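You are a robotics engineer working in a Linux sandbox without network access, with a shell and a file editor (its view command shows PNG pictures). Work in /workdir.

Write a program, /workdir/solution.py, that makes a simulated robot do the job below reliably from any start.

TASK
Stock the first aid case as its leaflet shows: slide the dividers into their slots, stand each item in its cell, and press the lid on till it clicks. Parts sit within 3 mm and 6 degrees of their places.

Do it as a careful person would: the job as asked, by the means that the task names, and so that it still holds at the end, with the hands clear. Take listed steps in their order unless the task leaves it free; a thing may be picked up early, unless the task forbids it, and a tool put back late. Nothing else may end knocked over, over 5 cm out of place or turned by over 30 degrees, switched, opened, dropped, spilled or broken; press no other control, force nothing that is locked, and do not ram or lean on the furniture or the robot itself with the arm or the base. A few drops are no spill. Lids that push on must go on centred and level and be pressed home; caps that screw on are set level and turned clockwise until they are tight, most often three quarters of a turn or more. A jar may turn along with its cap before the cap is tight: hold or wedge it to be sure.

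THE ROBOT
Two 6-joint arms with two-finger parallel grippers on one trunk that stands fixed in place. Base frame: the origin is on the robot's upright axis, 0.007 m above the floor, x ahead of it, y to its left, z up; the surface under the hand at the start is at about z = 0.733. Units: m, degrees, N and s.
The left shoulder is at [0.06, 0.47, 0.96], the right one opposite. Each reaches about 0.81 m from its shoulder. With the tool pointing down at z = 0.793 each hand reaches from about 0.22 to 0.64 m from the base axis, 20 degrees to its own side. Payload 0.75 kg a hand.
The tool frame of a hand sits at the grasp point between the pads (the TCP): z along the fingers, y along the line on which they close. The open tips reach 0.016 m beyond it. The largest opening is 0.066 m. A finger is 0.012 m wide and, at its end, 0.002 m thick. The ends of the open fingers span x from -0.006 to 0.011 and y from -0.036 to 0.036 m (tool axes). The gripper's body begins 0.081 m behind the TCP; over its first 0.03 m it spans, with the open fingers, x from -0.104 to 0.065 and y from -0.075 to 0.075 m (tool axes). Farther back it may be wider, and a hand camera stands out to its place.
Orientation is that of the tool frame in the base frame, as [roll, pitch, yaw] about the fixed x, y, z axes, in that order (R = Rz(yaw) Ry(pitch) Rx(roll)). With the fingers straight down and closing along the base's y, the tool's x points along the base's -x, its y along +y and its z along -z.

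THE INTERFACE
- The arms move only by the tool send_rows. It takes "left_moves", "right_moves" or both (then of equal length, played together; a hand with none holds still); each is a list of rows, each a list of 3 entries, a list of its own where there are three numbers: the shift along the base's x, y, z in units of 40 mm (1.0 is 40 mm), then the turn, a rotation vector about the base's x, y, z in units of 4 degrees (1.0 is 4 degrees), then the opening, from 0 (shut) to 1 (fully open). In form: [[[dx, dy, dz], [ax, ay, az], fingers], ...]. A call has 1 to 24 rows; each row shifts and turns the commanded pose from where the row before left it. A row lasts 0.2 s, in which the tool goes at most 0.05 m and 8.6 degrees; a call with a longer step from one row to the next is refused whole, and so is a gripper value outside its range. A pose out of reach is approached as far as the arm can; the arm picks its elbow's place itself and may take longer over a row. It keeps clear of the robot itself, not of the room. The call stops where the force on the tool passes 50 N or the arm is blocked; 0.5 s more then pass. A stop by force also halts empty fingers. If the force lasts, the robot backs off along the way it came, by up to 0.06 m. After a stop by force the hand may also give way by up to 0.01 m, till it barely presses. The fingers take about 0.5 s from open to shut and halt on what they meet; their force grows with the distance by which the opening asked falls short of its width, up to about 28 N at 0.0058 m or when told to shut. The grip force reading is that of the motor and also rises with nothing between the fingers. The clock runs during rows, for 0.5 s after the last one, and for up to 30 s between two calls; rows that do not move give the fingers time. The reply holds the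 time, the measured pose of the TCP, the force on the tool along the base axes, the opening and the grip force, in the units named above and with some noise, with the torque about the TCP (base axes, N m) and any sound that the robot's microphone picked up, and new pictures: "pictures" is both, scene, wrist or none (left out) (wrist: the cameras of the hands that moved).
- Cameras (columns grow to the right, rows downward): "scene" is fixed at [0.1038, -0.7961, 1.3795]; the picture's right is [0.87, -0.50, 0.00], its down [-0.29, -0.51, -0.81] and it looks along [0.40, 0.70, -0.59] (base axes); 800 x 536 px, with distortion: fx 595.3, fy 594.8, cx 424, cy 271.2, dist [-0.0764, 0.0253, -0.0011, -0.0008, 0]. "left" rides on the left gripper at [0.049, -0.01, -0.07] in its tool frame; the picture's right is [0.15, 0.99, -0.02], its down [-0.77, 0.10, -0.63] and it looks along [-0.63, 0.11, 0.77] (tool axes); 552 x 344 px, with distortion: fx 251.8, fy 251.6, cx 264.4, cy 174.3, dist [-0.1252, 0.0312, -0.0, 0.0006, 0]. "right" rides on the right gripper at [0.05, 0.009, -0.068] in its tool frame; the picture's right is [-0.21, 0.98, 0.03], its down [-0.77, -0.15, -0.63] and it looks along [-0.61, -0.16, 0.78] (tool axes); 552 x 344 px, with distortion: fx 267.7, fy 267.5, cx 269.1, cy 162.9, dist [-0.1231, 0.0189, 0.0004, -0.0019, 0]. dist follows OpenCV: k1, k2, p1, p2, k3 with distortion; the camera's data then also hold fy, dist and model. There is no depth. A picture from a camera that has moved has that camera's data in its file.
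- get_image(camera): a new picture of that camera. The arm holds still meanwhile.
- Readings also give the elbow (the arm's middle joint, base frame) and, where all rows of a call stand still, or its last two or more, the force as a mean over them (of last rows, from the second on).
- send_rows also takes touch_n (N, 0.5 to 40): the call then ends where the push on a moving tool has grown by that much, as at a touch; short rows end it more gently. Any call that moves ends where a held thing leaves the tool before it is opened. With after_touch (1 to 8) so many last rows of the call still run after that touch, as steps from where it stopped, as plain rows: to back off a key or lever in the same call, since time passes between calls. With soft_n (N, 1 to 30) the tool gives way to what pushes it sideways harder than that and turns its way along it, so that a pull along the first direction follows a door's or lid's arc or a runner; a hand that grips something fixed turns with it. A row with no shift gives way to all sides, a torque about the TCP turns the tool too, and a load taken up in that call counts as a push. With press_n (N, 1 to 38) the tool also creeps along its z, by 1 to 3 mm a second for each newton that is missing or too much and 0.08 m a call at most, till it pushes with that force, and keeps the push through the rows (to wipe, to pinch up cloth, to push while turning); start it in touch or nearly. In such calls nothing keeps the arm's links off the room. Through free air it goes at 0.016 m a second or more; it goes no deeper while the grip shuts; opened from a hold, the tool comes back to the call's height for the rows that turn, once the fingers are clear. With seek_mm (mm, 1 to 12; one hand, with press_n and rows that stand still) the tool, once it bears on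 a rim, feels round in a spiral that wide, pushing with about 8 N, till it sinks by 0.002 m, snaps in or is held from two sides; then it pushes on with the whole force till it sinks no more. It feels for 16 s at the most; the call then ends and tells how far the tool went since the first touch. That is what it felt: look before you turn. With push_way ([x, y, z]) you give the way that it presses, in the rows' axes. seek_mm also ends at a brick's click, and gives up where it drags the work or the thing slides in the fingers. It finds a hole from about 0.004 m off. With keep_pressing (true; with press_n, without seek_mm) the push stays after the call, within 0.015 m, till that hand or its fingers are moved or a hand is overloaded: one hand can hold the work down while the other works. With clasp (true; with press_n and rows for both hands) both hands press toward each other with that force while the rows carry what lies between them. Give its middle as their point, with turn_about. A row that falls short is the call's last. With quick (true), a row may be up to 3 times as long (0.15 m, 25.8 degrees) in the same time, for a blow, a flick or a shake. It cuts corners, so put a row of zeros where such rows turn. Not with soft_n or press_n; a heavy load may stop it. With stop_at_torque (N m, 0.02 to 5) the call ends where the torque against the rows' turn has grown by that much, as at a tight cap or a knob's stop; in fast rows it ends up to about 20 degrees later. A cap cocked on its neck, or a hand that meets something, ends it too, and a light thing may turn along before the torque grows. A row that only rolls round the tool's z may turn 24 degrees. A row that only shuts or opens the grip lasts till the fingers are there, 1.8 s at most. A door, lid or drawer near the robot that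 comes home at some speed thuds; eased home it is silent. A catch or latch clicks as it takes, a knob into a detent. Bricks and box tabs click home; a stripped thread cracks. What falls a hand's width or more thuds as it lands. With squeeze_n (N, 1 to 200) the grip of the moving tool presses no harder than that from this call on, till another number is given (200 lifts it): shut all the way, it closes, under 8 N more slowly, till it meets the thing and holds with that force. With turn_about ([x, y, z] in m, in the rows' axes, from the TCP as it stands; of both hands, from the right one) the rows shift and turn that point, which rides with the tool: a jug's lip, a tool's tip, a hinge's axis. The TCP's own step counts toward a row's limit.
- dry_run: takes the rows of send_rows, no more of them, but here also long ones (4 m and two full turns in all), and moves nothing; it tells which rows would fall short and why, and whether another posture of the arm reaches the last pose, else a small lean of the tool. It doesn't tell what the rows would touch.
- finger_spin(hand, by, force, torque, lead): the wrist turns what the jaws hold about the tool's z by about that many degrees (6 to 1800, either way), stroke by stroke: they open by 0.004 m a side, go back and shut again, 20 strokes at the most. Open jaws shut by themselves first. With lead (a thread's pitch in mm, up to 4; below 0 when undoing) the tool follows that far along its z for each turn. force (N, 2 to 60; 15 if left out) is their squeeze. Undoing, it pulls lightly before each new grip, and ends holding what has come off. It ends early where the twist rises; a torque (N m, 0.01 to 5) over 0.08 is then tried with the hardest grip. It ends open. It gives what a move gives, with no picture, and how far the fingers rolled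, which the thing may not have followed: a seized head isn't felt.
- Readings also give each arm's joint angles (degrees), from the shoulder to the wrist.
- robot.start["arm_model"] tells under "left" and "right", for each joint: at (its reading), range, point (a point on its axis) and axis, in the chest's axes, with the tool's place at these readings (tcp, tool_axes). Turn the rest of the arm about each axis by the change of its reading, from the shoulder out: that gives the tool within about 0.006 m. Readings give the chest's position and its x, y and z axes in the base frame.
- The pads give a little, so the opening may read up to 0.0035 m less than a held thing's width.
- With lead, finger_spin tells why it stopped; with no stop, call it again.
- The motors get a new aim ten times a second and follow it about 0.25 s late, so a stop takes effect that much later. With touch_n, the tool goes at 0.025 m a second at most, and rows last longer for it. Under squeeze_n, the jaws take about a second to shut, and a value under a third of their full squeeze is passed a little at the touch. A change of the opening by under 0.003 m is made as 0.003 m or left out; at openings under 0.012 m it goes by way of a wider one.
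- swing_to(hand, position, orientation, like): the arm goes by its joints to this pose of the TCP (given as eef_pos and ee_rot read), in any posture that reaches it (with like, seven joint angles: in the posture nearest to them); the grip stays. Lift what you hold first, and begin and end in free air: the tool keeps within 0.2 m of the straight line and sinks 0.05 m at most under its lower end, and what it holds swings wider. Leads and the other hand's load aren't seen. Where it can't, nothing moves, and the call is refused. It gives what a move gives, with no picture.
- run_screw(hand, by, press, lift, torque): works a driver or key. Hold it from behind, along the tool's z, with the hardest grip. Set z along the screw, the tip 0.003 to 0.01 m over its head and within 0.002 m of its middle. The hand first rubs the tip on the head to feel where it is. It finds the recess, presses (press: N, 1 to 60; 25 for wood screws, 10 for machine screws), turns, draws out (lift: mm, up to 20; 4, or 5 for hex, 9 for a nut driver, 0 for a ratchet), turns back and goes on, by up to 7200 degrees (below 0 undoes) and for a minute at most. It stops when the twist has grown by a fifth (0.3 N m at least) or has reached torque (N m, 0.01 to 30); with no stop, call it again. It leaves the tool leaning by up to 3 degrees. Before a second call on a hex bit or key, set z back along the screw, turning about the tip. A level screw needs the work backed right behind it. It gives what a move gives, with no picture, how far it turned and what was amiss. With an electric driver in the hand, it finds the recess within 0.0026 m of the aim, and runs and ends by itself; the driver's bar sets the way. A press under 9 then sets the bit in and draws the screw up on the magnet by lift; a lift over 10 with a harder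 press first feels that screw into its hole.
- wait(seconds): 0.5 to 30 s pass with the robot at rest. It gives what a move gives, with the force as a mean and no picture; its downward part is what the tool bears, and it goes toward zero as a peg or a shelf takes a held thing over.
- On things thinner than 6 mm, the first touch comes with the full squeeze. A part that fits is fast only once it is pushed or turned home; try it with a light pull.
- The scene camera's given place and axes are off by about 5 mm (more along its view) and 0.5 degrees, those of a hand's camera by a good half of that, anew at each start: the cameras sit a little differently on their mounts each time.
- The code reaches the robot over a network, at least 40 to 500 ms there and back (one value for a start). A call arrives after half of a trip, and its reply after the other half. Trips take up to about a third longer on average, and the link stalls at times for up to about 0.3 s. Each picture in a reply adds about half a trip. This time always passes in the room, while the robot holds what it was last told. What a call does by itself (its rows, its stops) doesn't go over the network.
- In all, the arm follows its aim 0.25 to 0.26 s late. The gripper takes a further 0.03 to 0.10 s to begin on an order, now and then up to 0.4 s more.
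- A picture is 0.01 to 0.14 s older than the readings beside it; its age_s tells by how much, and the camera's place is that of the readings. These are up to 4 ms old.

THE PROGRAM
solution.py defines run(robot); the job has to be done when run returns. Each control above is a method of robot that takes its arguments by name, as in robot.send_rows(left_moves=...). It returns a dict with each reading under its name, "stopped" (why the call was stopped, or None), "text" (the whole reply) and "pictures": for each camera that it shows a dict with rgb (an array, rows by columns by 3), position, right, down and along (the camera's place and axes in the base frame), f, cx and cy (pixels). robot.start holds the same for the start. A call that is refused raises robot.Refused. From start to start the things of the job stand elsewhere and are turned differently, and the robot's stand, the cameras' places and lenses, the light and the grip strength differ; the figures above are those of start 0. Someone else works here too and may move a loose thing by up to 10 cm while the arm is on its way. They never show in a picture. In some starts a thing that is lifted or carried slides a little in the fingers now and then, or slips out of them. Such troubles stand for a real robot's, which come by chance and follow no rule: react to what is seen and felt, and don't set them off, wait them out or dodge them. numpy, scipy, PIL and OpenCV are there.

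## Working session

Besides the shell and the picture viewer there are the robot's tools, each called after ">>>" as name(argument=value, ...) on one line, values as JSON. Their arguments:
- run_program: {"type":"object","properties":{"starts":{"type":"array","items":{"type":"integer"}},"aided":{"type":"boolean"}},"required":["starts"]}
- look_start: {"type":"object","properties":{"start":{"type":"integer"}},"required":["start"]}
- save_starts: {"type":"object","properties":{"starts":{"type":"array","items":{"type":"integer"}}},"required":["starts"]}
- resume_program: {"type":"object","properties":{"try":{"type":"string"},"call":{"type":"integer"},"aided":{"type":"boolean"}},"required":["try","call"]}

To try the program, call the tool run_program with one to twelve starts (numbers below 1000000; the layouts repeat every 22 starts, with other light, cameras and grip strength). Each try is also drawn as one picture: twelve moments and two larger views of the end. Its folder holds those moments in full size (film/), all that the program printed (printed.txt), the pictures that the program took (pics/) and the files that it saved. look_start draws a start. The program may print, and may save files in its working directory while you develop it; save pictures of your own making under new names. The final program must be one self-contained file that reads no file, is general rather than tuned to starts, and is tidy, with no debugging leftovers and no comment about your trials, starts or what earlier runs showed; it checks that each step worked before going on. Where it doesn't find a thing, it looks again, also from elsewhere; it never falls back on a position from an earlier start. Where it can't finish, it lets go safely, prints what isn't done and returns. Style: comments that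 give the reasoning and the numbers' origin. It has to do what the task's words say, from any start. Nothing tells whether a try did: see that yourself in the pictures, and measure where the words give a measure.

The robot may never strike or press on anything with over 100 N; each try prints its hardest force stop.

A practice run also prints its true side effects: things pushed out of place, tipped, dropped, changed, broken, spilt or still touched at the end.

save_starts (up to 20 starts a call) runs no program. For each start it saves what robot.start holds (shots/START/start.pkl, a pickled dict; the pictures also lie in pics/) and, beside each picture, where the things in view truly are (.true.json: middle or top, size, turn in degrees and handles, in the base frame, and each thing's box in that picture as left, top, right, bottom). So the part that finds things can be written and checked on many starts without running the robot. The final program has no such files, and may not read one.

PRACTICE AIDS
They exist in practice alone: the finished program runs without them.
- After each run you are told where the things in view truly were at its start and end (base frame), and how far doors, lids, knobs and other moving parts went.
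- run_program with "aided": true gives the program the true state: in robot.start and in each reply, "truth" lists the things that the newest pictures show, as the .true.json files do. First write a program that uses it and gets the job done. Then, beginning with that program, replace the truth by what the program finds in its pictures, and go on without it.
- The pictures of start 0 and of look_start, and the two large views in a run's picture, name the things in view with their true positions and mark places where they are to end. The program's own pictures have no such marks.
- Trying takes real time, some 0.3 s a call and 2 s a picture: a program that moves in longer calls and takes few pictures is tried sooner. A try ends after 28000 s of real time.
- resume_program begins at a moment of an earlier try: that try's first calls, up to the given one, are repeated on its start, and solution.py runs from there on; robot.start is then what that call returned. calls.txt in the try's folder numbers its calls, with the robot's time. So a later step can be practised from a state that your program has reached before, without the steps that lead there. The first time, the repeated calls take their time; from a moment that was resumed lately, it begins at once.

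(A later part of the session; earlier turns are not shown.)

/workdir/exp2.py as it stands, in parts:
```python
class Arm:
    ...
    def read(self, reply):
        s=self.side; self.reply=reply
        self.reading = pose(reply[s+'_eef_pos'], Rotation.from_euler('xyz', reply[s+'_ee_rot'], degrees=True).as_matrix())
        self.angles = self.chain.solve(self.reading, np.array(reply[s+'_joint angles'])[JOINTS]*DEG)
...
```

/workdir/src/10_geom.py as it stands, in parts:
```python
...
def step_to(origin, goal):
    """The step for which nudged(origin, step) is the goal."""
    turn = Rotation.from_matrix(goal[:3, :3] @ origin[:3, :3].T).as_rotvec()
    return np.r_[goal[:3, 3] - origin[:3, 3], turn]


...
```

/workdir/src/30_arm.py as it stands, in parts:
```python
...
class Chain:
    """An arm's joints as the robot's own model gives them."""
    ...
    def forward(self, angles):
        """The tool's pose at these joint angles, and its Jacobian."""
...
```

```bash
cd /workdir && cat dev_view.py && cat fitcase.py && cat exp_cal.py && cat ana8.py && cat tr.py kin.py mont.py
```

```text
exec(open('src/10_geom.py').read())
class View:
    def __init__(s,p,frame=None):
        s.rgb=p['rgb'].astype(np.float32); s.f=np.array([p['f'],p['fy']]); s.c=np.array([p['cx'],p['cy']]); s.dist=np.array(p['dist'],float)
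        s.frame=pose(p['position'],Rotation.from_matrix(np.array([p['right'],p['down'],p['along']]).T).as_matrix()) if frame is None else frame
    def project(s,P):
        q=carry(inverse(s.frame),P); z=np.maximum(q[...,2],1e-4); x=q[...,0]/z;y=q[...,1]/z
        k1,k2,p1,p2,k3=s.dist; r2=np.minimum(x*x+y*y,3.0); g=1+r2*(k1+r2*(k2+r2*k3))
        return np.stack([x*g+2*p1*x*y+p2*(r2+2*x*x),y*g+p1*(r2+2*y*y)+2*p2*x*y],-1)*s.f+s.c
    def rays(s,uv):
        n=cv2.undistortPointsIter(((uv-s.c)/s.f).reshape(-1,1,2),np.eye(3),s.dist,None,None,(3,20,1e-7))[:,0]
        return unit(np.c_[n,np.ones(len(n))])@s.frame[:3,:3].T
def cast(things,eye,rays):
    d=np.full(len(rays),np.inf); col=np.full(len(rays),'',object)
    for t in things:
        inv=inverse(t.frame); e=carry(inv,eye); r=rays@inv[:3,:3].T
        for so in t.solids:
            x=so.depth(e,r); m=x<d; d[m]=x[m]; col[m]=so.colour
    return d,col
def sample(img,uv):
    uv=uv.astype(np.float32); return cv2.remap(img,uv[...,0],uv[...,1],cv2.INTER_CUBIC,borderMode=cv2.BORDER_REPLICATE)
def fingers(gap):
    out=[]
    for s in (-1,1):
        pts=[(13,-1,18),(-4,-1,18),(13,4,18),(-4,4,18),(27,3,-43),(28,26,-42),(-12,-1.5,-55),(-14,26,-60)]
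        out.append(Solid('black',[(x,s*(gap*500+y),z) for x,y,z in pts]))
        out.append(block('black',(15,35),(s*(gap*500+4),s*(gap*500+28)),(-44,-70)))
    return out
from dev_view import *
import pickle
from kin import R_of
np.set_printoptions(precision=2,suppress=True,linewidth=200)
P0=dict(pitch=25,L=125,W=64,h=36,fl=3,rib=4,sp=5,sprib=9,hs=36,hr=36,slot=1.8,ch=2,cz=3)
def case_solids(p):
    g=type('o',(),p); S=[]
    for k in range(10):
        a=(k-5)*g.pitch+g.slot; b=(k-4)*g.pitch-g.slot
        for ys,h in (((-g.sprib,g.sprib),g.hs),((g.W-g.rib,g.W),g.hr),((-g.W,g.rib-g.W),g.hr)):
            S.append(Solid('rib',[(x,y,z) for y in ys for x,z in ((a,g.fl),(b,g.fl),(a,h-g.cz),(b,h-g.cz),(a+g.ch,h),(b-g.ch,h))]))
    for k in range(1,10):
        x=(k-5)*g.pitch; S.append(block('white',(x-g.slot-g.ch,x+g.slot+g.ch),span(2*g.sp),(g.fl,g.hs)))
    S.append(block('white',span(2*g.L),span(2*g.W),(0,g.fl)))
    for s in (-1,1):
        S.append(block('white',span(2*g.L+6),(s*g.W,s*(g.W+3)),(0,g.h)))
        S.append(block('white',(s*g.L,s*(g.L+3)),span(2*g.W+6),(0,g.h)))
    return S
def samples(v,thing,others,d=1.5):
    eye=v.frame[:3,3]; e=carry(inverse(thing.frame),eye); P=[];T=[];ref=[]
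    for si,so in enumerate(thing.solids):
        for a,b in so.outline(e):
            L=np.linalg.norm(np.cross(unit(a-e),unit(b-e)))*v.f[0]
            if L<3: continue
            n=int(np.ceil(L/5)); t=(np.arange(n)+.5)/n
            ia=np.argmin(np.abs(so.corners-a).sum(1)); ib=np.argmin(np.abs(so.corners-b).sum(1))
            P.append(a+t[:,None]*(b-a)); T.append(np.tile(unit(b-a),(n,1))); ref+=[(si,ia,ib,x) for x in t]
    P=np.concatenate(P);T=np.concatenate(T);ref=np.array(ref)
    W=carry(thing.frame,P); uv=v.project(W); t=unit(v.project(carry(thing.frame,P+T*1e-4))-uv); n=t[:,::-1]*[1,-1]
    ok=(uv>4).all(1)&(uv<np.array(v.rgb.shape[1::-1])-5).all(1)
    P,W,uv,n,ref=P[ok],W[ok],uv[ok],n[ok],ref[ok]
    dist=np.linalg.norm(W-eye,axis=1); N=len(P)
    dd,cc=cast([thing]+others,eye,np.r_[unit(W-eye),v.rays(uv+d*n),v.rays(uv-d*n),v.rays(uv+.1*n),v.rays(uv-.1*n)]); cc=cc.reshape(5,N)
    ok=(dd[:N]>dist-3e-4)&(cc[1]==cc[3])&(cc[2]==cc[4]); a=(cc[1]=='white')&(cc[2]=='rib'); b=(cc[2]=='white')&(cc[1]=='rib')
    n[b]*=-1; ok&=a|b
    return P[ok],n[ok],ref[ok]
def search(v,uv,n,R):
    s=np.arange(-R-1,R+1.01,.5); g=sample(v.rgb.mean(2),uv[:,None]+s[None,:,None]*n[:,None])
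    gr=(g[:,2:]-g[:,:-2]); s=s[1:-1]
    pk=(gr[:,1:-1]>=gr[:,2:])&(gr[:,1:-1]>gr[:,:-2])&(gr[:,1:-1]>5)
    sc=np.where(pk,gr[:,1:-1]*np.exp(-.5*(s[1:-1]/R)**2),0); k=sc.argmax(1)+1; i=np.arange(len(k))
    a,b,c=gr[i,k-1],gr[i,k],gr[i,k+1]; off=s[k]+.25*(a-c)/np.minimum(a-2*b+c,-1e-6)
    return uv+off[:,None]*n,sc.max(1)>0
def fit(v,thing,others,Rs=(12,12,8,8,5,3,2,2)):
    for R in Rs:
        P,n,ref=samples(v,thing,others); uv=v.project(carry(thing.frame,P)); m,ok=search(v,uv,n,R)
        F=thing.frame
        x=optimize.least_squares(lambda x:((v.project(carry(nudged(F,x*.01),P[ok]))-m[ok])*n[ok]).sum(1),np.zeros(6),loss='cauchy',f_scale=R/5)
        thing.frame=nudged(F,x.x*.01)
    return P[ok],n[ok],ref[ok],m[ok],x.fun,(np.abs(x.fun)<1).sum()/len(P)
def coarse(v,thing,others,rng=.03):
    P,n,ref=samples(v,thing,others,2.5); g=cv2.GaussianBlur(v.rgb.mean(2),(0,0),1.5); W=carry(thing.frame,P); best=(-1e9,)
    for dz in (-.012,-.006,0,.006,.012):
      for dx in np.arange(-rng,rng,.002):
        d=np.array([[dx,y,dz] for y in np.arange(-rng,rng,.002)]); uv=v.project(W[None]+d[:,None])
        sc=np.clip(sample(g,uv+2*n)-sample(g,uv-2*n),-40,40).mean(1); k=sc.argmax()
        if sc[k]>best[0]: best=(sc[k],d[k])
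    thing.frame=pose(best[1])@thing.frame
if __name__=='__main__':
    st,log=pickle.load(open('runs/005_start0/log.pkl','rb'))
    true=upright(.492,.014,.733,-85*DEG); p=dict(P0); data=[]
    import json
    L=[(log[k-1][1]['pictures'][log[k-1][0]],log[k-1][0]) for k in (10,11,12,13,31,32,33)]
    for k in ('002','003','004','007','009','010'):
        q=json.load(open(f'runs/003_start0/pics/{k}_right.json')); q['rgb']=cv2.imread(f'runs/003_start0/pics/{k}_right.png')[...,::-1]; L.append((q,'right'))
    mount={}
    for k in (10,31):
        h,r=log[k-1]; mount[h]=inverse(pose(r[h+'_eef_pos'],R_of(r[h+'_ee_rot'])))@View(r['pictures'][h]).frame
    for q,h in L:
        v=View(q); F=Thing('f',fingers(.066),v.frame@inverse(mount[h])); c=Thing('c',case_solids(p),true.copy()); coarse(v,c,[F]); data.append((v,c,F))
    for it in range(4):
        S=case_solids(p); obs=[]; ims=[]
        for v,c,F in data:
            c.solids=S; o=fit(v,c,[F]) if it==0 else fit(v,c,[F],(5,3,2)); obs.append(o)
            err=step_to(F.frame,true@inverse(c.frame)@F.frame)
            if it==3: print(len(o[0]),round(o[5],2),np.median(np.abs(o[4])).round(2),'tool err',err[:3]*1000,err[3:]/DEG)
            im=cv2.resize(v.rgb[...,::-1].astype(np.uint8),None,fx=1,fy=1,interpolation=cv2.INTER_CUBIC)
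            for u in v.project(carry(c.frame,samples(v,c,[F])[0])): im[int(u[1]+.5),int(u[0]+.5)]=(0,0,255)
            ims.append(im)
        keys=[k for k in p if k not in('pitch','h')]
        pts=lambda S,ref:np.array([S[int(a)].corners[int(b)]*(1-t)+S[int(a)].corners[int(c)]*t for a,b,c,t in ref])
        SS=[case_solids({**p,k:p[k]+.1}) for k in keys]
        D=[np.stack([(pts(s,o[2])-o[0])*10 for s in SS],-1) for o in obs]; nk=len(keys)
        def res(x):
            return np.concatenate([((v.project(carry(nudged(c.frame,x[nk+6*i:nk+6*i+6]*.01),o[0]+d@x[:nk]))-o[3])*o[1]).sum(1)*(o[5]>.4) for i,((v,c,F),o,d) in enumerate(zip(data,obs,D))]+[x[:nk]*.3])
        x=optimize.least_squares(res,np.zeros(nk+6*len(data)),loss='soft_l1',f_scale=.4).x
        for k,d in zip(keys,x): p[k]=round(float(p[k]+d),2)
        for i,(v,c,F) in enumerate(data): c.frame=nudged(c.frame,x[nk+6*i:nk+6*i+6]*.01)
        print(p)
    from mont import mont
    mont(ims,'v/a.png',3)

class Arm:
    def __init__(self, robot, side):
        self.robot, self.side = robot, side
        self.chain = Chain(robot.start, side)
        self.opening=1.0
        self.read(robot.start)
        self.sent = self.reading
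        self.band=np.zeros(6); self.trim=np.zeros(6); self.way=np.zeros(6)
    def read(self, reply):
        s=self.side; self.reply=reply
        self.reading = pose(reply[s+'_eef_pos'], Rotation.from_euler('xyz', reply[s+'_ee_rot'], degrees=True).as_matrix())
        self.angles = self.chain.solve(self.reading, np.array(reply[s+'_joint angles'])[JOINTS]*DEG)
    def send(self, poses, **kw):
        rows=[]
        for p in poses:
            st=step_to(self.sent,p); self.sent=p
            rows.append([(st[:3]/.04).tolist(),(st[3:]/DEG/4).tolist(),self.opening])
        for k in range(0,len(rows),24):
            r=self.robot.send_rows(**{self.side+'_moves':rows[k:k+24]},**(kw if k+24>=len(rows) else {}))
        self.read(r)
    def lead(self): return self.chain.solve(self.sent,self.angles)-self.angles
    def feel(self):
        base=self.angles.copy(); L=[]
        for s in (1,-1,1,-1):
            q0=self.chain.solve(self.sent,self.angles)
            self.send([self.chain.forward(q0+(base+s*2*DEG*np.array([1,1,-1,1,1,1])-q0)*t)[0] for t in (.5,.8,.95,1,1)]); L.append(self.lead())
        L=np.array(L); print('feel',L/DEG)
        self.band=np.abs(L[0]-L[1]+L[2]-L[3])/4
        self.sent=self.chain.forward(self.angles+self.lead()-L.mean(0))[0]
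    def move(self,goal,step=.035,**kw):
        st=step_to(self.reading,goal); n=int(max(1,np.ceil(np.linalg.norm(st[:3])/step),np.ceil(np.linalg.norm(st[3:])/DEG/6)))
        ts=list(np.arange(1,n)/n)+[1-.25/n,1]
        q=self.angles; out=[]
        for t in ts:
            q1=self.chain.solve(nudged(self.reading,st*t),q); d=q1-q
            self.way=np.where(np.abs(d)>.02*DEG,np.sign(d),self.way); q=q1
            out.append(self.chain.forward(q+self.way*self.band+self.trim)[0])
        self.send(out+[out[-1]],**kw); self.want=q
def run(robot):
    import pickle
    np.set_printoptions(precision=2,suppress=True,linewidth=200)
    T=robot.start['truth']; case=[t for t in T if t['name']=='first aid case'][0]; c=np.array(case['centre']); c[2]=case['foot_top_z'][0]
    rng=np.random.default_rng(1); log=[]
    A={h:Arm(robot,h) for h in ('left','right')}
    home={h:hand_pose((.33,.36*s,1.0),0) for h,s in (('left',1),('right',-1))}
    for h in A: A[h].move(home[h]); A[h].feel()
    for h,a in A.items():
        S=a.chain.points[1]; rad=np.arctan2(*(c-S)[1::-1]); k=0
        while k<18:
            hd=rad+rng.uniform(-70,70)*DEG; ln=rng.uniform(-15,35)*DEG; z=rng.uniform(.12,.22)
            p=c+[0,0,z]+np.r_[rng.uniform(-.2,.2,2),0]; G=hand_pose(p,hd,ln)
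            e=carry(G,[.05,0,-.07]); al=G[:3,:3]@[-.5,0,.87]
            if np.linalg.norm(carry(G,[0,0,-.2])-S)>.58 or unit(c-e)@al<np.cos(18*DEG) or p[0]>c[0]+.03: continue
            k+=1
            seq=[G]
            if k%3==0:
                q=a.chain.solve(G,a.angles); d=rng.choice([-1,1],6)*1.2*DEG
                seq+=[None,a.chain.forward(q+d)[0],G,None,a.chain.forward(q-d)[0],G]
            else:
                seq+=[nudged(G,np.r_[rng.normal(0,.002,3),rng.normal(0,.5*DEG,3)])]
            skip=False
            for g in seq:
                if g is None: skip=True; continue
                if skip: a.move(g); skip=False; continue
                a.move(g,pictures='wrist'); r=dict(a.reply); r.pop('truth',0)
                log.append(dict(h=h,r=r,goal=g,q=a.angles,want=a.want,way=a.way.copy(),lead=a.lead(),band=a.band))
        a.move(home[h])
    pickle.dump((robot.start,log),open('log.pkl','wb'))
from fitcase import *
exec(open('src/30_arm.py').read())
np.set_printoptions(precision=2,floatmode='fixed',sign=' ')
def feats(ch,q,way):
    T,J=ch.forward(q); w=T[:3,3]-.2*T[:3,2]
    gt=lambda p:J.T@np.r_[0,0,-1,np.cross(p-T[:3,3],[0,0,-1])]
    g1=gt(T[:3,3]-.12*T[:3,2]); g2=gt(w)
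    return T,J,g1,g2
for n in (0,10,16):
  st,true,L=pickle.load(open(f'cal{n}.pkl','rb'))
  for h in ('left','right'):
    ch=Chain(st,h); D=[l for l in L if l['h']==h and l['qual']>.7]; A=[];Y=[]
    for l in D:
        T,J,g1,g2=feats(ch,l['q'],l['way']); B=np.zeros((6,6));B[:3,:3]=B[3:,3:]=T[:3,:3]
        C=np.zeros((6,4));C[:3,:3]=np.eye(3)*MM;C[:,3]=np.r_[np.cross([0,0,1],T[:3,3]-true[:3,3]),0,0,1]*DEG
        A.append(np.c_[J*DEG,B*[MM,MM,MM,DEG,DEG,DEG],C,(J*g1*DEG)[:,1:5],J[:,1]*np.sin(l['q'][1]+.2)*DEG,J*l['way']*DEG])
        Y.append([step_to(l['T'],true@pose((k*.025,0,0))@inverse(l['case'])@l['T']) for k in (-2,-1,0,1,2)])
    A=np.array(A);Y=np.array(Y); W=np.array([1/MM]*3+[1/DEG*4]*3)*2
    sig=np.r_[[2]*6,[4]*3,[.4]*3,[.5]*3,.4,3,5,20,20,2,[.2]*6]
    for name,cols in (('off',list(range(16))),('sag',list(range(21))),('back',list(range(27)))):
        k=np.abs(Y[:,:,:3]).sum(2).argmin(1); a=A[:,:,cols]; wt=np.ones(len(A))
        for it in range(8):
            y=Y[np.arange(len(Y)),k]
            x=np.linalg.lstsq(np.r_[(a*W[:,None]*wt[:,None,None]).reshape(-1,len(cols)),np.diag(1/sig[cols])],np.r_[(y*W*wt[:,None]).ravel(),np.zeros(len(cols))],rcond=None)[0]
            k=np.abs((Y-(a@x)[:,None])[:,:,:3]).sum(2).argmin(1); r=(y-a@x); wt=1/np.sqrt(1+((r*W)**2).mean(1)/9)
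        print(n,h,len(D),name,'rms',np.sqrt((r**2).mean(0))/[MM,MM,MM,DEG,DEG,DEG],'wrong',(k!=2).sum())
    print('   off',x[:6],'cam',x[6:12],'\n   case',x[12:16],'sag',x[16:21],'back',x[21:])
import json,sys,glob,pickle
import numpy as np
def things(i):
    out=[]
    for c in ('scene','left','right'):
        for t in json.load(open(f'shots/{i}/pics/000_{c}.true.json'))['things']:
            if not any(o['name']==t['name'] and o['centre']==t['centre'] for o in out): out.append(t)
    return out
if __name__=='__main__':
    from collections import defaultdict
    d=defaultdict(list)
    for i in range(40):
        for t in things(i): d[t['name']].append((i,t))
    for n,l in d.items():
        c=np.array([t['centre'] for i,t in l]); 
        print(n,len(l),'c',c.min(0),c.max(0))
        s=np.array([t['size'] for i,t in l if 'size' in t])
        if len(s): print('    size',s.min(0),s.max(0),'tilt',max(t.get('tilt',0) for i,t in l), 'yaw',[int(t['yaw']) for i,t in l if 'yaw' in t][:40])
        print('    keys',set(k for i,t in l for k in t))
    for i in range(40):
        s=pickle.load(open(f'shots/{i}/start.pkl','rb'))
        c=[t for t in things(i) if t['name']=='first aid case']
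        print(i,s['pictures']['scene']['position'],s['pictures']['scene']['f'],s['left_eef_pos'],s['left_ee_rot'],s['right_eef_pos'],s['right_ee_rot'],c and (c[0]['centre'],c[0].get('size'),c[0].get('yaw')))
import numpy as np
from scipy.spatial.transform import Rotation as Rot
def R_of(r): return Rot.from_euler('xyz',r,degrees=True).as_matrix()
class Kin:
    def __init__(s,start,h):
        m=start['arm_model'][h]; k=[0,1,3,4,5,6]
        c=np.array(start['chest position'])
        s.q0=np.radians(np.array(m['at'])[k]); s.pt=np.array(m['point'])[k]+c; s.ax=np.array(m['axis'])[k]; s.ax/=np.linalg.norm(s.ax,axis=1)[:,None]
        s.tcp=np.array(m['tcp'])+c; s.R=Rot.from_matrix(np.array(m['tool_axes']).T).as_matrix()
    def fk(s,q,jac=False):
        R=np.eye(3);t=np.zeros(3);A=[];P=[]
        for i in range(6):
            a=R@s.ax[i];p=R@s.pt[i]+t;A.append(a);P.append(p)
            Q=Rot.from_rotvec(a*(q[i]-s.q0[i])).as_matrix(); R=Q@R; t=Q@(t-p)+p
        p=R@s.tcp+t; R=R@s.R
        if jac: return p,R,np.array([np.r_[np.cross(a,p-o),a] for a,o in zip(A,P)]).T
        return p,R
    def ik(s,p,R,q):
        q=q.copy()
        for i in range(30):
            p0,R0,J=s.fk(q,True); e=np.r_[p-p0,Rot.from_matrix(R@R0.T).as_rotvec()]
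            q+=np.linalg.solve(J,e)
            if np.abs(e).max()<1e-7:break
        return q
def qof(r,h): return np.radians(np.array(r[h+'_joint angles'])[[0,1,3,4,5,6]])
import cv2,numpy as np,sys,os
def mont(files,out,cols=3,scale=1.0,label=True):
    ims=[]
    for f in files:
        im=cv2.imread(f) if isinstance(f,str) else f
        im=cv2.resize(im,None,fx=scale,fy=scale,interpolation=cv2.INTER_CUBIC if scale>1 else cv2.INTER_AREA)
        if ims and im.shape!=ims[0].shape: im=cv2.resize(im,ims[0].shape[1::-1])
        if label and isinstance(f,str): cv2.putText(im,os.path.basename(f)[:-4],(4,14),0,.5,(0,255,255),1)
        ims.append(im)
    while len(ims)%cols: ims.append(np.zeros_like(ims[0]))
    cv2.imwrite(out,np.vstack([np.hstack(ims[k:k+cols]) for k in range(0,len(ims),cols)]))
if __name__=='__main__':
    mont(sys.argv[4:],sys.argv[1],int(sys.argv[2]),float(sys.argv[3]))
```

View /workdir/start0/pics/000_scene.png

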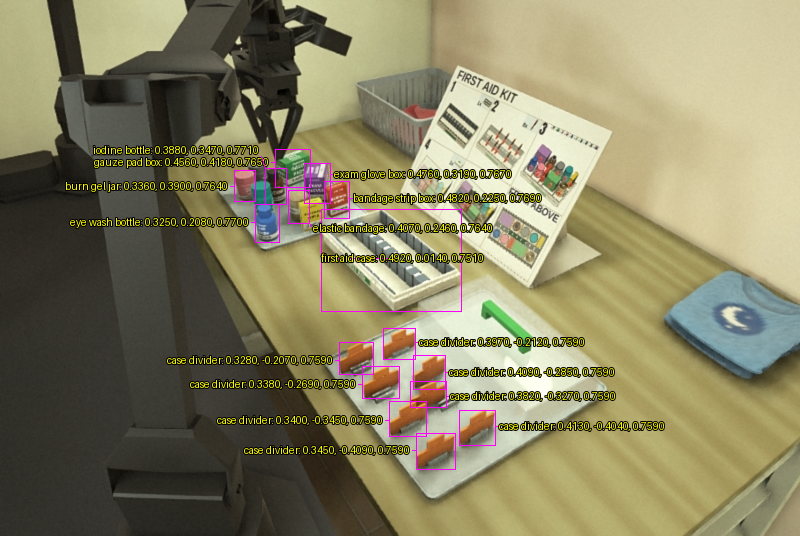

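```bash
cd /workdir && python3 mont.py v/a.png 3 1 e5/3.png e5/6.png e5/8.png e5/11.png e5/20.png e5/22.png e5/24.png e5/26.png e5/28.png e5/30.png e5/32.png e5/46.png; cat shots/0/pics/000_scene.true.json | head -c 3000
```

```text
{"time_s": 0.0, "things": [{"name": "first aid case", "centre": [0.492, 0.014, 0.751], "size": [0.264, 0.142, 0.036], "yaw": -85.0, "tilt": 0, "foot_top_z": [0.733, 0.769], "box": [321, 209, 461, 311]}, {"name": "case divider", "centre": [0.328, -0.207, 0.759], "size": [0.003, 0.057, 0.044], "yaw": -82.0, "tilt": 0, "foot_top_z": [0.737, 0.781], "box": [339, 342, 373, 374]}, {"name": "case divider", "centre": [0.338, -0.269, 0.759], "size": [0.003, 0.057, 0.044], "yaw": 93.0, "tilt": 0, "foot_top_z": [0.737, 0.781], "box": [362, 366, 399, 398]}, {"name": "case divider", "centre": [0.34, -0.345, 0.759], "size": [0.003, 0.057, 0.044], "yaw": 95.0, "tilt": 0, "foot_top_z": [0.737, 0.781], "box": [389, 401, 426, 436]}, {"name": "case divider", "centre": [0.345, -0.409, 0.759], "size": [0.003, 0.057, 0.044], "yaw": -87.0, "tilt": 0, "foot_top_z": [0.737, 0.781], "box": [416, 433, 455, 469]}, {"name": "case divider", "centre": [0.397, -0.212, 0.759], "size": [0.003, 0.057, 0.044], "yaw": 95.0, "tilt": 0, "foot_top_z": [0.737, 0.781], "box": [383, 328, 415, 359]}, {"name": "case divider", "centre": [0.409, -0.285, 0.759], "size": [0.003, 0.057, 0.044], "yaw": 99.0, "tilt": 0, "foot_top_z": [0.737, 0.781], "box": [413, 355, 445, 389]}, {"name": "case divider", "centre": [0.382, -0.327, 0.759], "size": [0.003, 0.057, 0.044], "yaw": 91.0, "tilt": 0, "foot_top_z": [0.737, 0.781], "box": [410, 381, 446, 407]}, {"name": "case divider", "centre": [0.413, -0.404, 0.759], "size": [0.003, 0.057, 0.044], "yaw": 95.0, "tilt": 0, "foot_top_z": [0.737, 0.781], "box":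 [459, 410, 495, 445]}, {"name": "eye wash bottle", "centre": [0.325, 0.208, 0.77], "size": [0.04, 0.04, 0.068], "yaw": -135.0, "tilt": 0, "foot_top_z": [0.736, 0.804], "box": [255, 204, 279, 242]}, {"name": "burn gel jar", "centre": [0.336, 0.39, 0.764], "size": [0.042, 0.042, 0.056], "yaw": 94.0, "tilt": 0, "foot_top_z": [0.736, 0.792], "box": [234, 170, 255, 201]}, {"name": "bandage strip box", "centre": [0.482, 0.225, 0.769], "size": [0.017, 0.044, 0.066], "yaw": -83.0, "tilt": 0, "foot_top_z": [0.736, 0.802], "box": [324, 181, 349, 218]}, {"name": "gauze pad box", "centre": [0.456, 0.418, 0.765], "size": [0.066, 0.044, 0.058], "yaw": -165.0, "tilt": 0, "foot_top_z": [0.736, 0.794], "box": [275, 149, 310, 187]}, {"name": "elastic bandage", "centre": [0.407, 0.246, 0.764], "corners": [[0.385, 0.242, 0.747], [0.425, 0.232, 0.747], [0.429, 0.25, 0.747], [0.389, 0.26, 0.747]], "top_z": 0.791, "box": [288, 190, 309, 223]}, {"name": "exam glove box", "centre": [0.476, 0.319, 0.767], "size": [0.066, 0.044, 0.062], "yaw": 62.0, "tilt": 0, "foot_top_z": [0.736, 0.798], "box": [304, 163, 330, 203]}, {"name": "iodine bottle", "centre": [0.388, 0.347, 0.771], "size": [0.039, 0.039, 0.07], "yaw": -101.0, "tilt": 0, "foot_top_z": [0.736, 0.806], "box": [265, 168, 286, 204]}]}
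```

View /workdir/v/a.png

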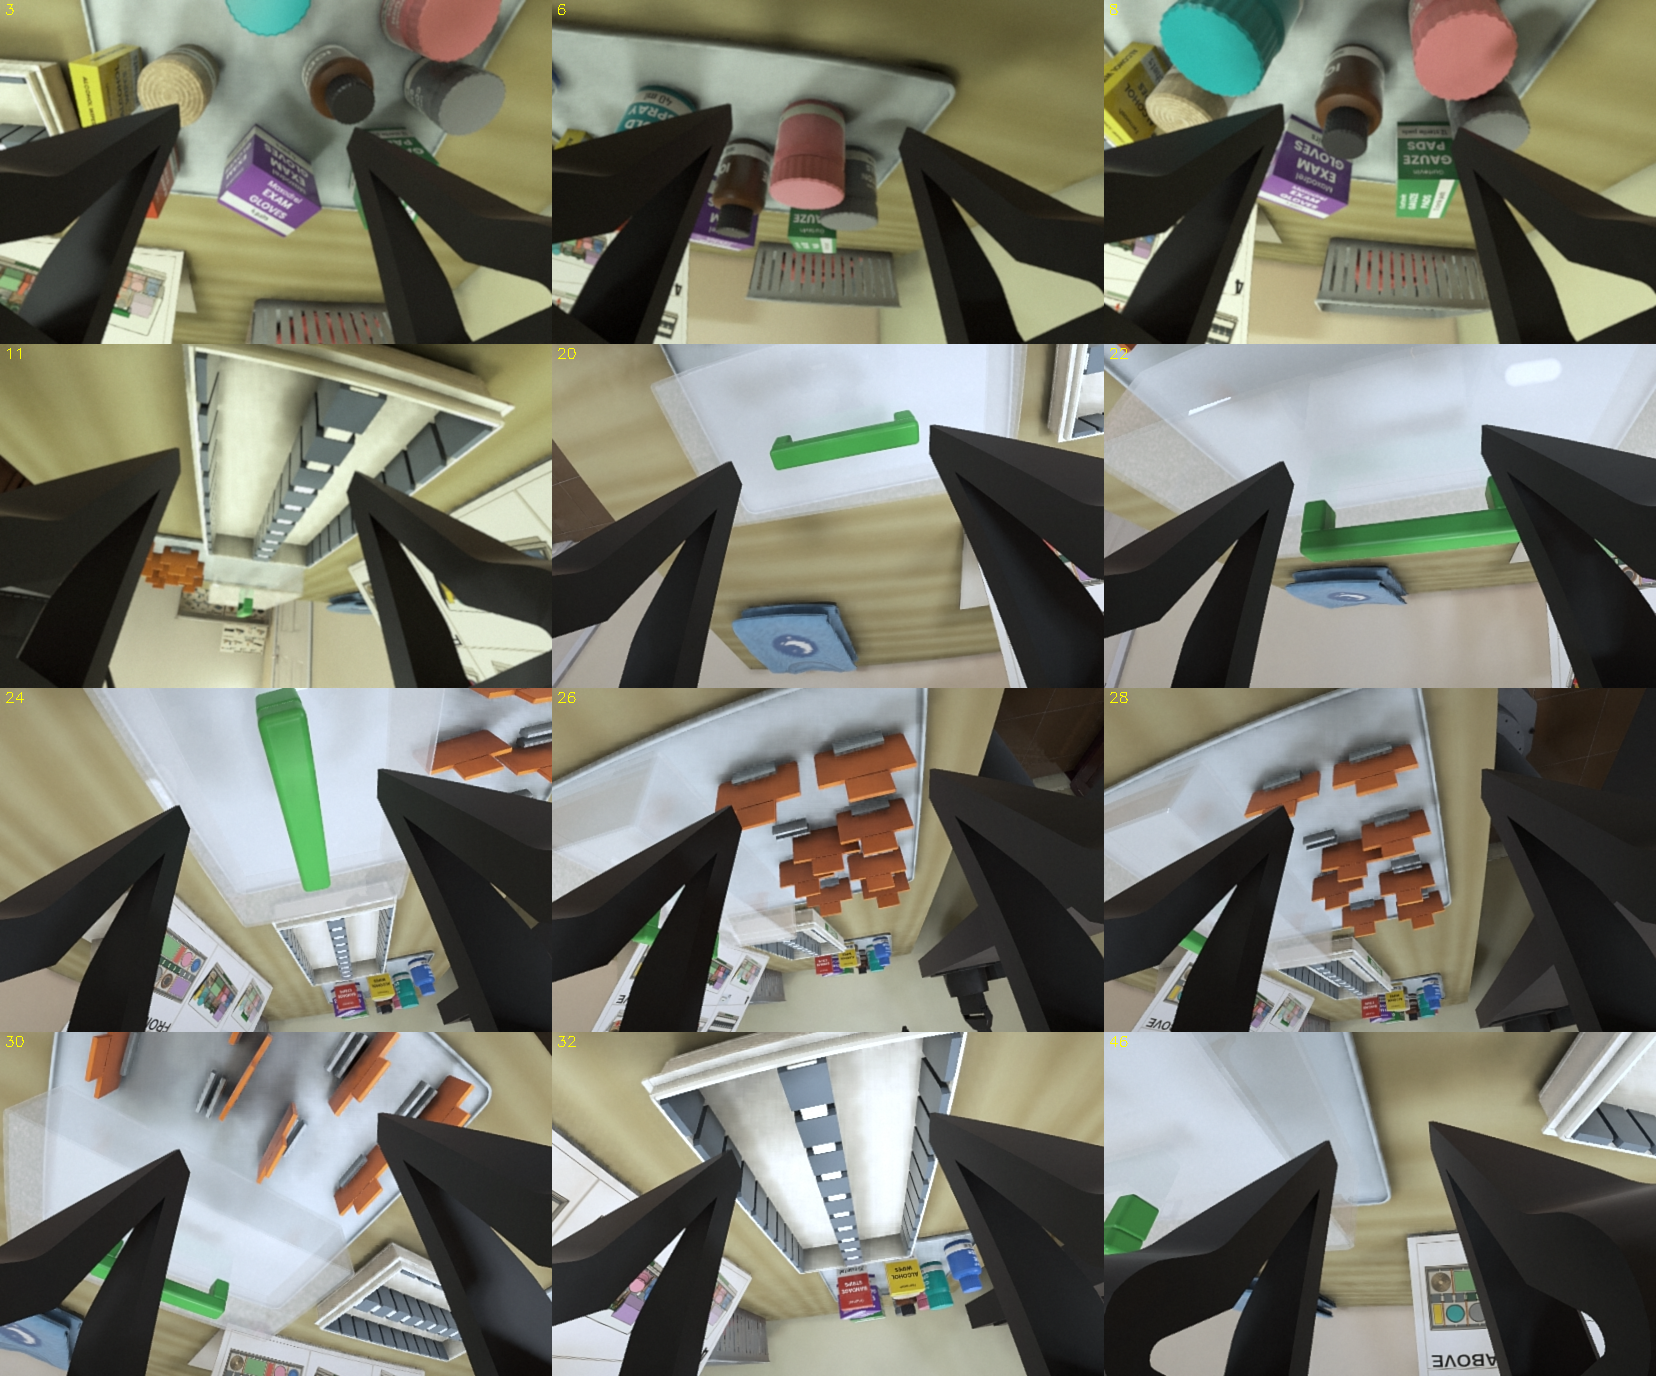

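```bash
cd /workdir && export OMP_NUM_THREADS=1 OPENBLAS_NUM_THREADS=1 && cat > ana9.py <<'E'
from fitcase import *
exec(open('src/30_arm.py').read())
np.set_printoptions(precision=2,floatmode='fixed',sign=' ')
D={}
for n in (0,10,16):
  st,true,L=pickle.load(open(f'cal{n}.pkl','rb'))
  for h in ('left','right'):
    ch=Chain(st,h); D[n,h]=(ch,[l for l in L if l['h']==h])
print(ch.limits/DEG, ch.points, ch.axes, ch.rest/DEG)
def run(walk,noise,verbose=False,jw=0):
  allr=[]
  for key,(ch,L) in D.items():
    x=np.r_[np.zeros(6),np.array([.15,.3,.2,.15,.15,.15])*DEG,np.array([0,1.2,.5,0,0,0])*DEG,np.zeros(6),np.zeros(6)]
    P=np.diag(np.r_[[5*MM]*3,[1*DEG]*3,[.15*DEG]*6,[.6*DEG]*6,[.6*DEG]*6,[1e-9]*6]**2); R=[];qp=None
    for l in L:
        T,J=ch.forward(l['q']); w=l['way']; load=J.T@np.r_[0,0,1,np.cross(-.15*T[:3,2],[0,0,1])]
        A=np.c_[np.linalg.inv(J),np.diag(w),np.diag(w*np.abs(load)),np.diag(load),np.eye(6)]
        P[:6,:6]+=np.diag(np.r_[[walk[0]*MM]*3,[walk[1]*DEG]*3]**2); P[-6:,-6:]+=np.eye(6)*(jw*DEG)**2
        r=l['lead']-A@x
        moved=np.ones(6,bool) if qp is None else (np.abs(l['q']-qp)>.06*DEG); big=qp is None or np.abs(l['q']-qp).max()>3*DEG; qp=l['q']
        S=A@P@A.T+np.diag(np.where(moved,noise,noise*2)**2)*DEG**2
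        K=P@A.T@np.linalg.inv(S); x=x+K@r; P=P-K@A@P
        R.append(np.r_[r/DEG,(J@r)[:3]/MM,big])
    R=np.array(R)[8:]; allr.append(R)
    if verbose: print(key,np.sqrt((R**2).mean(0)),'\n    band',x[6:12]/DEG,'lb',x[12:18]/DEG,'sag',x[18:24]/DEG,'drift',x[:3]/MM,x[3:6]/DEG)
  R=np.concatenate(allr); return np.sqrt((R[R[:,-1]>0]**2).mean(0))[:-1],np.sqrt((R[R[:,-1]==0]**2).mean(0))[:-1]
for walk in ((.1,.02),(.3,.05),(.6,.05),(.6,.15),(1,.3)):
    print(walk,*run(walk,.06))
print(*run((.3,.05),.06,jw=.03))
run((.5,.08),.06,True)
E
python3 ana9.py
```

```text
[[-175.00  175.00]
 [-104.00   70.00]
 [   2.00  178.00]
 [-175.00  175.00]
 [-105.00  126.00]
 [-175.00  175.00]] [[ 0.06 -0.47  0.91]
 [ 0.06 -0.47  0.96]
 [ 0.14 -0.32  1.21]
 [ 0.23 -0.15  1.17]
 [ 0.28 -0.06  1.15]
 [ 0.28 -0.06  1.05]] [[ 0.00  0.00  1.00]
 [-0.88  0.48  0.00]
 [-0.88  0.48  0.00]
 [ 0.47  0.86 -0.20]
 [-0.88  0.48  0.00]
 [-0.01 -0.01 -1.00]] [ 61.55  22.86  78.66   0.01  79.46  61.18]
(0.1, 0.02) [ 0.27  0.35  0.57  0.54  0.59  0.47  1.11  0.95  1.87] [ 0.18  0.38  0.34  0.34  0.33  0.38  1.06  1.08  3.36]
(0.3, 0.05) [ 0.29  0.41  0.64  0.61  0.64  0.53  1.07  1.03  2.25] [ 0.15  0.39  0.35  0.31  0.29  0.38  0.98  1.04  3.31]
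(0.6, 0.05) [ 0.30  0.47  0.69  0.60  0.66  0.54  1.23  1.25  2.78] [ 0.15  0.41  0.37  0.30  0.28  0.38  1.11  1.12  3.37]
(0.6, 0.15) [ 0.31  0.42  0.63  0.76  0.66  0.60  0.86  0.87  2.44] [ 0.14  0.40  0.37  0.30  0.30  0.38  0.98  1.09  3.40]
(1, 0.3) [ 0.32  0.44  0.64  0.87  0.68  0.64  0.81  0.87  2.73] [ 0.14  0.41  0.38  0.30  0.31  0.39  1.06  1.18  3.59]
[ 0.28  0.39  0.60  0.58  0.61  0.52  1.14  1.14  2.32] [ 0.15  0.40  0.35  0.30  0.28  0.38  1.06  1.06  3.33]
(0, 'left') [ 0.20  0.41  0.61  0.37  0.53  0.27  0.98  1.30  3.32  0.64] 
    band [ 0.13  0.81  0.21  0.10  0.06  0.15] lb [ 0.00 -0.26  0.64  0.56  0.05  0.00] sag [ 0.00  2.48  4.06 -0.61 -0.06 -0.00] drift [ -3.09   3.87 -10.13] [ 1.57  0.75  0.02]
(0, 'right') [ 0.23  0.58  0.62  0.51  0.60  0.44  0.93  0.97  3.90  0.64] 
    band [ 0.05  0.29  0.29  0.12  0.06  0.20] lb [ 0.00  0.84 -0.22 -0.30  0.10  0.00] sag [ 0.00  2.48  2.85 -1.68  0.22 -0.00] drift [-3.50 -2.42 -8.46] [-1.47  0.46 -0.08]
(10, 'left') [ 0.21  0.39  0.56  0.36  0.47  0.35  0.94  1.03  2.73  0.64] 
    band [ 0.11  0.70  0.21  0.12  0.12  0.15] lb [ 0.00  0.11  0.63 -0.34  0.48 -0.00] sag [ 0.00  2.89  3.51 -0.16  0.01  0.00] drift [ -2.68   4.95 -12.52] [ 1.41  0.64 -0.07]
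(10, 'right') [ 0.21  0.33  0.34  0.40  0.38  0.43  1.10  0.81  2.57  0.64] 
    band [ 0.08  0.28  0.26  0.15  0.09  0.21] lb [ 0.00  0.86  0.45  0.16  0.15  0.00] sag [ 0.00  2.52  3.52 -1.14  0.04 -0.00] drift [-2.64 -3.41 -9.14] [-1.72  0.39 -0.08]
(16, 'left') [ 0.29  0.34  0.29  0.72  0.37  0.75  1.04  0.82  2.37  0.64] 
    band [ 0.11  0.29  0.25  0.15  0.18  0.12] lb [ 0.00  0.92  0.89  0.00  0.26  0.00] sag [ 0.00  2.64  3.19 -0.56  0.37  0.00] drift [ -2.80   1.15 -14.66] [ 1.44  0.41  0.06]
(16, 'right') [ 0.17  0.37  0.49  0.45  0.45  0.39  1.02  1.26  3.02  0.64] 
    band [ 0.11  0.52  0.26  0.15  0.18  0.13] lb [ 0.00  0.38  0.20 -0.39  0.40 -0.00] sag [ 0.00  1.73  1.96 -0.79  0.28 -0.00] drift [-2.70 -0.06 -3.27] [-0.44 -0.75 -0.35]
```

```bash
cd /workdir && export OMP_NUM_THREADS=1 OPENBLAS_NUM_THREADS=1 && cat > /tmp/a.py <<'E'
import sys; sys.path.insert(0,'/workdir')
from fitcase import *
exec(open('src/30_arm.py').read())
np.set_printoptions(precision=2,floatmode='fixed',sign=' ')
st,true,L=pickle.load(open(f'cal10.pkl','rb'))
ch=Chain(st,'right')
for l in [l for l in L if l['h']=='right'][:30]:
    e=step_to(l['goal'],l['T']); print(np.round(l['q']/DEG).astype(int),l['way'].astype(int),l['lead']/DEG,e[:3]/MM,e[3:]/DEG)
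print(l['band']/DEG)
E
python3 /tmp/a.py; ls runs; tail -n 60 runs/009_start*/printed.txt | cut -c1-200
```

```text
[ 42  26  76   2  77 -33] [ 1  1 -1  1  1 -1] [ 0.39  0.11 -0.70 -0.69  0.04  0.39] [-1.71 -1.07 -3.92] [ 0.24  1.18  0.01]
[ 42  26  75   2  78 -34] [ 1 -1 -1 -1  1  1] [ 0.19 -0.98  0.01 -0.87 -0.68  0.76] [-1.41 -0.44 -3.02] [-0.29  1.15  0.31]
[55 42 49 -4 86 45] [ 1  1 -1 -1  1  1] [ 0.07  0.45 -1.43  0.21  0.84  0.30] [ 1.00 -2.33 -4.90] [-0.56 -0.25  0.11]
[55 42 48 -3 87 45] [ 1 -1 -1  1  1 -1] [ 0.06 -0.70 -0.78  0.57  0.52 -0.33] [ 0.85 -0.95 -5.19] [-0.45 -0.01 -0.15]
[51 33 73 -1 88 -4] [-1 -1  1 -1  1 -1] [-0.00 -1.32  0.12 -0.47 -0.01 -0.00] [-1.93 -1.80 -8.47] [-0.93  1.02  0.12]
[51 33 73 -1 88 -4] [-1 -1 -1 -1 -1  1] [ 0.09 -1.15 -1.06 -0.51  0.03  0.67] [-1.93 -2.70 -9.27] [-0.80  1.04  0.30]
[50 32 73  0 87 -4] [ 1  1  1  1  1 -1] [ 0.37  0.48 -0.15 -0.22  0.40  0.14] [-0.33 -1.80 -1.67] [ 0.22  0.57 -0.14]
[  48   12  110    0   45    2] [-1 -1  1 -1 -1  1] [-0.01 -0.85  0.17 -0.74 -0.38  0.82] [-2.45 -1.36 -4.73] [-0.53  0.77  0.36]
[  48   12  111    0   43    2] [-1 -1  1 -1 -1  1] [ 0.27 -0.78 -0.03 -0.84  0.01  0.95] [-0.96 -2.46 -4.98] [-0.30  0.62  0.14]
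[ 69  38  73 -30  68  89] [ 1  1 -1 -1  1  1] [ 0.00 -0.11 -0.44  0.44 -0.25  0.20] [ 1.29 -2.55 -3.74] [-1.13 -0.40  0.09]
[ 69  38  74 -30  67  90] [ 1 -1  1  1 -1  1] [-0.03 -1.37 -0.09  1.04 -0.14 -0.31] [  0.27  -3.42 -10.37] [-1.36 -0.18 -0.11]
[ 59  26  81   0  71   3] [-1 -1 -1  1  1 -1] [ 0.20 -1.22 -0.68 -0.42  0.16  0.37] [-1.41 -1.51 -8.62] [-0.65  1.15  0.14]
[ 59  25  81   0  71   3] [ 1  1  1 -1  1 -1] [ 0.25  0.20 -0.27 -0.48  0.22  0.19] [-0.41 -3.31 -4.92] [-0.59  0.52  0.11]
[ 59  26  81   0  71   3] [-1 -1 -1  1 -1  1] [ 0.12 -1.18 -0.96 -0.20  0.17  0.61] [-1.51 -1.71 -9.72] [-0.67  0.93  0.13]
[ 69  21  89 -28  55  65] [ 1  1 -1 -1  1  1] [ 0.19  0.06 -0.86 -0.04  0.39  0.38] [ 1.15 -2.34 -5.23] [-0.73 -0.00  0.19]
[ 69  21  89 -28  55  64] [ 1 -1 -1  1 -1 -1] [-0.04 -0.43 -0.93  0.67  0.06 -0.75] [-0.54 -1.61 -3.12] [-0.23 -0.06 -0.20]
[ 74  15 109 -36  53  92] [ 1 -1  1 -1 -1  1] [-0.15 -0.88 -0.20  0.55 -0.20 -0.12] [-0.18 -3.18 -5.29] [-1.12 -0.40  0.36]
[ 75  15 109 -37  54  94] [ 1 -1 -1 -1  1  1] [-0.15 -0.49 -0.86  0.37 -0.29 -0.05] [-0.15 -3.62 -2.11] [-0.98 -0.43  0.12]
[ 46  37  73   1  77   6] [-1  1 -1  1  1 -1] [ 0.02  0.56 -1.24 -0.10  0.60  0.16] [-2.58 -1.24 -2.54] [ 0.12  0.47  0.16]
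[ 46  37  73   1  78   6] [ 1  1  1 -1  1 -1] [ 0.03  0.36 -0.01 -0.29  0.28  0.13] [-1.08 -1.24 -1.94] [-0.18  0.22  0.32]
[ 46  38  73   2  78   6] [-1 -1 -1  1 -1  1] [-0.06 -1.19 -1.09 -0.37  0.24  0.15] [ -4.48  -0.94 -10.14] [-0.38  1.23 -0.25]
[63 35 74 -6 64 35] [ 1  1 -1 -1 -1  1] [-0.05 -0.40 -0.81 -0.06 -0.10 -0.01] [-1.33 -2.73 -9.53] [-1.11  0.34 -0.04]
[63 35 73 -5 64 35] [-1 -1 -1  1  1 -1] [-0.13 -0.85 -1.16  0.03  0.58 -0.07] [-3.04 -1.92 -8.56] [-0.63  0.61  0.18]
[ 41  42  47  -4  95 -62] [-1  1 -1 -1  1 -1] [ 0.29 -0.22 -0.00 -0.97 -0.66  0.40] [-0.95 -1.63 -3.74] [-0.19  1.28  0.22]
[ 41  44  44  -4  95 -62] [ 1  1 -1 -1 -1  1] [ 0.22 -0.63  0.61 -0.99 -1.17  0.47] [-0.81  0.13 -4.53] [-0.16  1.26  0.03]
[ 60  19 101  -8  56  52] [ 1 -1  1 -1 -1  1] [-0.13 -1.05 -0.17  0.55  0.15 -0.29] [-0.44 -3.03 -7.32] [-1.08 -0.16  0.13]
[ 60  18 101  -8  56  52] [ 1  1  1 -1 -1  1] [-0.15  0.49 -0.36  0.55  0.30 -0.54] [-0.34 -2.53 -2.32] [-0.39 -0.52 -0.08]
[ 60  18 101  -8  56  51] [-1 -1 -1  1  1 -1] [-0.38 -0.91 -1.25  0.47  0.44 -0.39] [-4.34 -3.03 -8.12] [-1.01  0.47  0.26]
[ 65   2 134 -40  25  68] [ 1 -1  1 -1 -1  1] [ 0.35 -0.36 -0.42  0.57  0.38 -0.13] [ 0.24 -4.08 -3.00] [-0.35 -0.10  0.26]
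[ 66   3 133 -41  26  70] [ 1  1 -1 -1  1  1] [ 0.24  0.69 -1.13  0.54  0.65 -0.19] [ 0.02 -3.18 -0.99] [-0.06 -0.21  0.28]
[ 0.03  0.38  0.37  0.30  0.16  0.19]
003_start0
004_start0
005_start0
006_start0
006_start10
006_start16
007_start0
008_start0
009_start0
[ 324.7 -451.7  925.8]
```

```bash
cd /workdir && export OMP_NUM_THREADS=1 OPENBLAS_NUM_THREADS=1 && sed -i 's/A=np.c_\[np.linalg.inv(J),/B=np.eye(6);B[3:,3:]=T[:3,:3];A=np.c_[np.linalg.inv(J)@B,/' ana9.py && python3 ana9.py | tail -n 19
```

```text
 [-0.01 -0.01 -1.00]] [ 61.55  22.86  78.66   0.01  79.46  61.18]
(0.1, 0.02) [ 0.14  0.25  0.32  0.21  0.30  0.28  0.77  0.76  1.58] [ 0.13  0.37  0.32  0.28  0.25  0.34  0.87  0.99  3.18]
(0.3, 0.05) [ 0.14  0.29  0.36  0.24  0.34  0.31  0.75  0.81  1.88] [ 0.14  0.38  0.35  0.29  0.27  0.36  0.90  1.04  3.21]
(0.6, 0.05) [ 0.15  0.32  0.39  0.26  0.35  0.33  0.81  0.91  2.19] [ 0.15  0.39  0.37  0.29  0.27  0.36  1.01  1.14  3.28]
(0.6, 0.15) [ 0.16  0.33  0.39  0.34  0.39  0.37  0.77  0.83  2.29] [ 0.14  0.40  0.37  0.30  0.29  0.38  0.97  1.11  3.38]
(1, 0.3) [ 0.19  0.37  0.44  0.45  0.48  0.43  0.80  0.87  2.66] [ 0.14  0.42  0.38  0.30  0.31  0.38  1.06  1.19  3.58]
[ 0.14  0.31  0.35  0.26  0.33  0.33  0.76  0.85  2.08] [ 0.14  0.39  0.35  0.30  0.28  0.36  0.93  1.01  3.31]
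(0, 'left') [ 0.12  0.36  0.37  0.22  0.30  0.24  0.63  1.13  3.14  0.64] 
    band [ 0.15  0.78  0.23  0.12  0.11  0.17] lb [ 0.00 -0.25  0.66  0.19 -0.04 -0.00] sag [ 0.00  1.54  2.05  0.23  0.11 -0.00] drift [-0.85  1.20 -2.49] [-0.37  0.62  0.05]
(0, 'right') [ 0.11  0.50  0.46  0.25  0.40  0.32  0.85  0.94  3.73  0.64] 
    band [ 0.07  0.31  0.28  0.11  0.09  0.19] lb [ 0.00  0.76 -0.19  0.26  0.16 -0.00] sag [ 0.00  2.12  1.04 -0.09  0.37 -0.00] drift [-1.80 -0.52 -4.04] [ 0.40  0.80  0.15]
(10, 'left') [ 0.13  0.29  0.38  0.20  0.31  0.30  0.89  0.97  2.55  0.64] 
    band [ 0.13  0.60  0.21  0.12  0.14  0.16] lb [ 0.00  0.28  0.64 -0.34  0.27 -0.00] sag [ 0.00  2.04  1.44  0.46  0.20 -0.00] drift [-0.73  2.12 -5.41] [-0.22  0.51  0.11]
(10, 'right') [ 0.17  0.31  0.32  0.21  0.29  0.33  1.00  0.88  2.28  0.64] 
    band [ 0.13  0.27  0.30  0.14  0.11  0.19] lb [ 0.00  0.86  0.24  0.34  0.17  0.00] sag [ 0.00  2.20  1.24  0.13  0.32  0.00] drift [-0.64 -0.50 -4.69] [ 0.51  0.92  0.14]
(16, 'left') [ 0.18  0.34  0.24  0.46  0.24  0.56  0.85  0.72  2.31  0.64] 
    band [ 0.13  0.16  0.27  0.10  0.17  0.13] lb [ 0.00  1.16  0.86  0.01  0.26 -0.00] sag [ 0.00  1.96  1.74 -0.31  0.23 -0.00] drift [-0.56 -0.17 -9.28] [-0.22  1.04 -0.05]
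(16, 'right') [ 0.13  0.34  0.41  0.31  0.34  0.32  1.01  1.25  2.99  0.64] 
    band [ 0.11  0.53  0.26  0.14  0.19  0.12] lb [ 0.00  0.37  0.23 -0.03  0.31 -0.00] sag [ 0.00  1.67  2.12  0.01  0.22 -0.00] drift [-2.76 -0.14 -3.06] [ 0.66  0.67  0.09]
```

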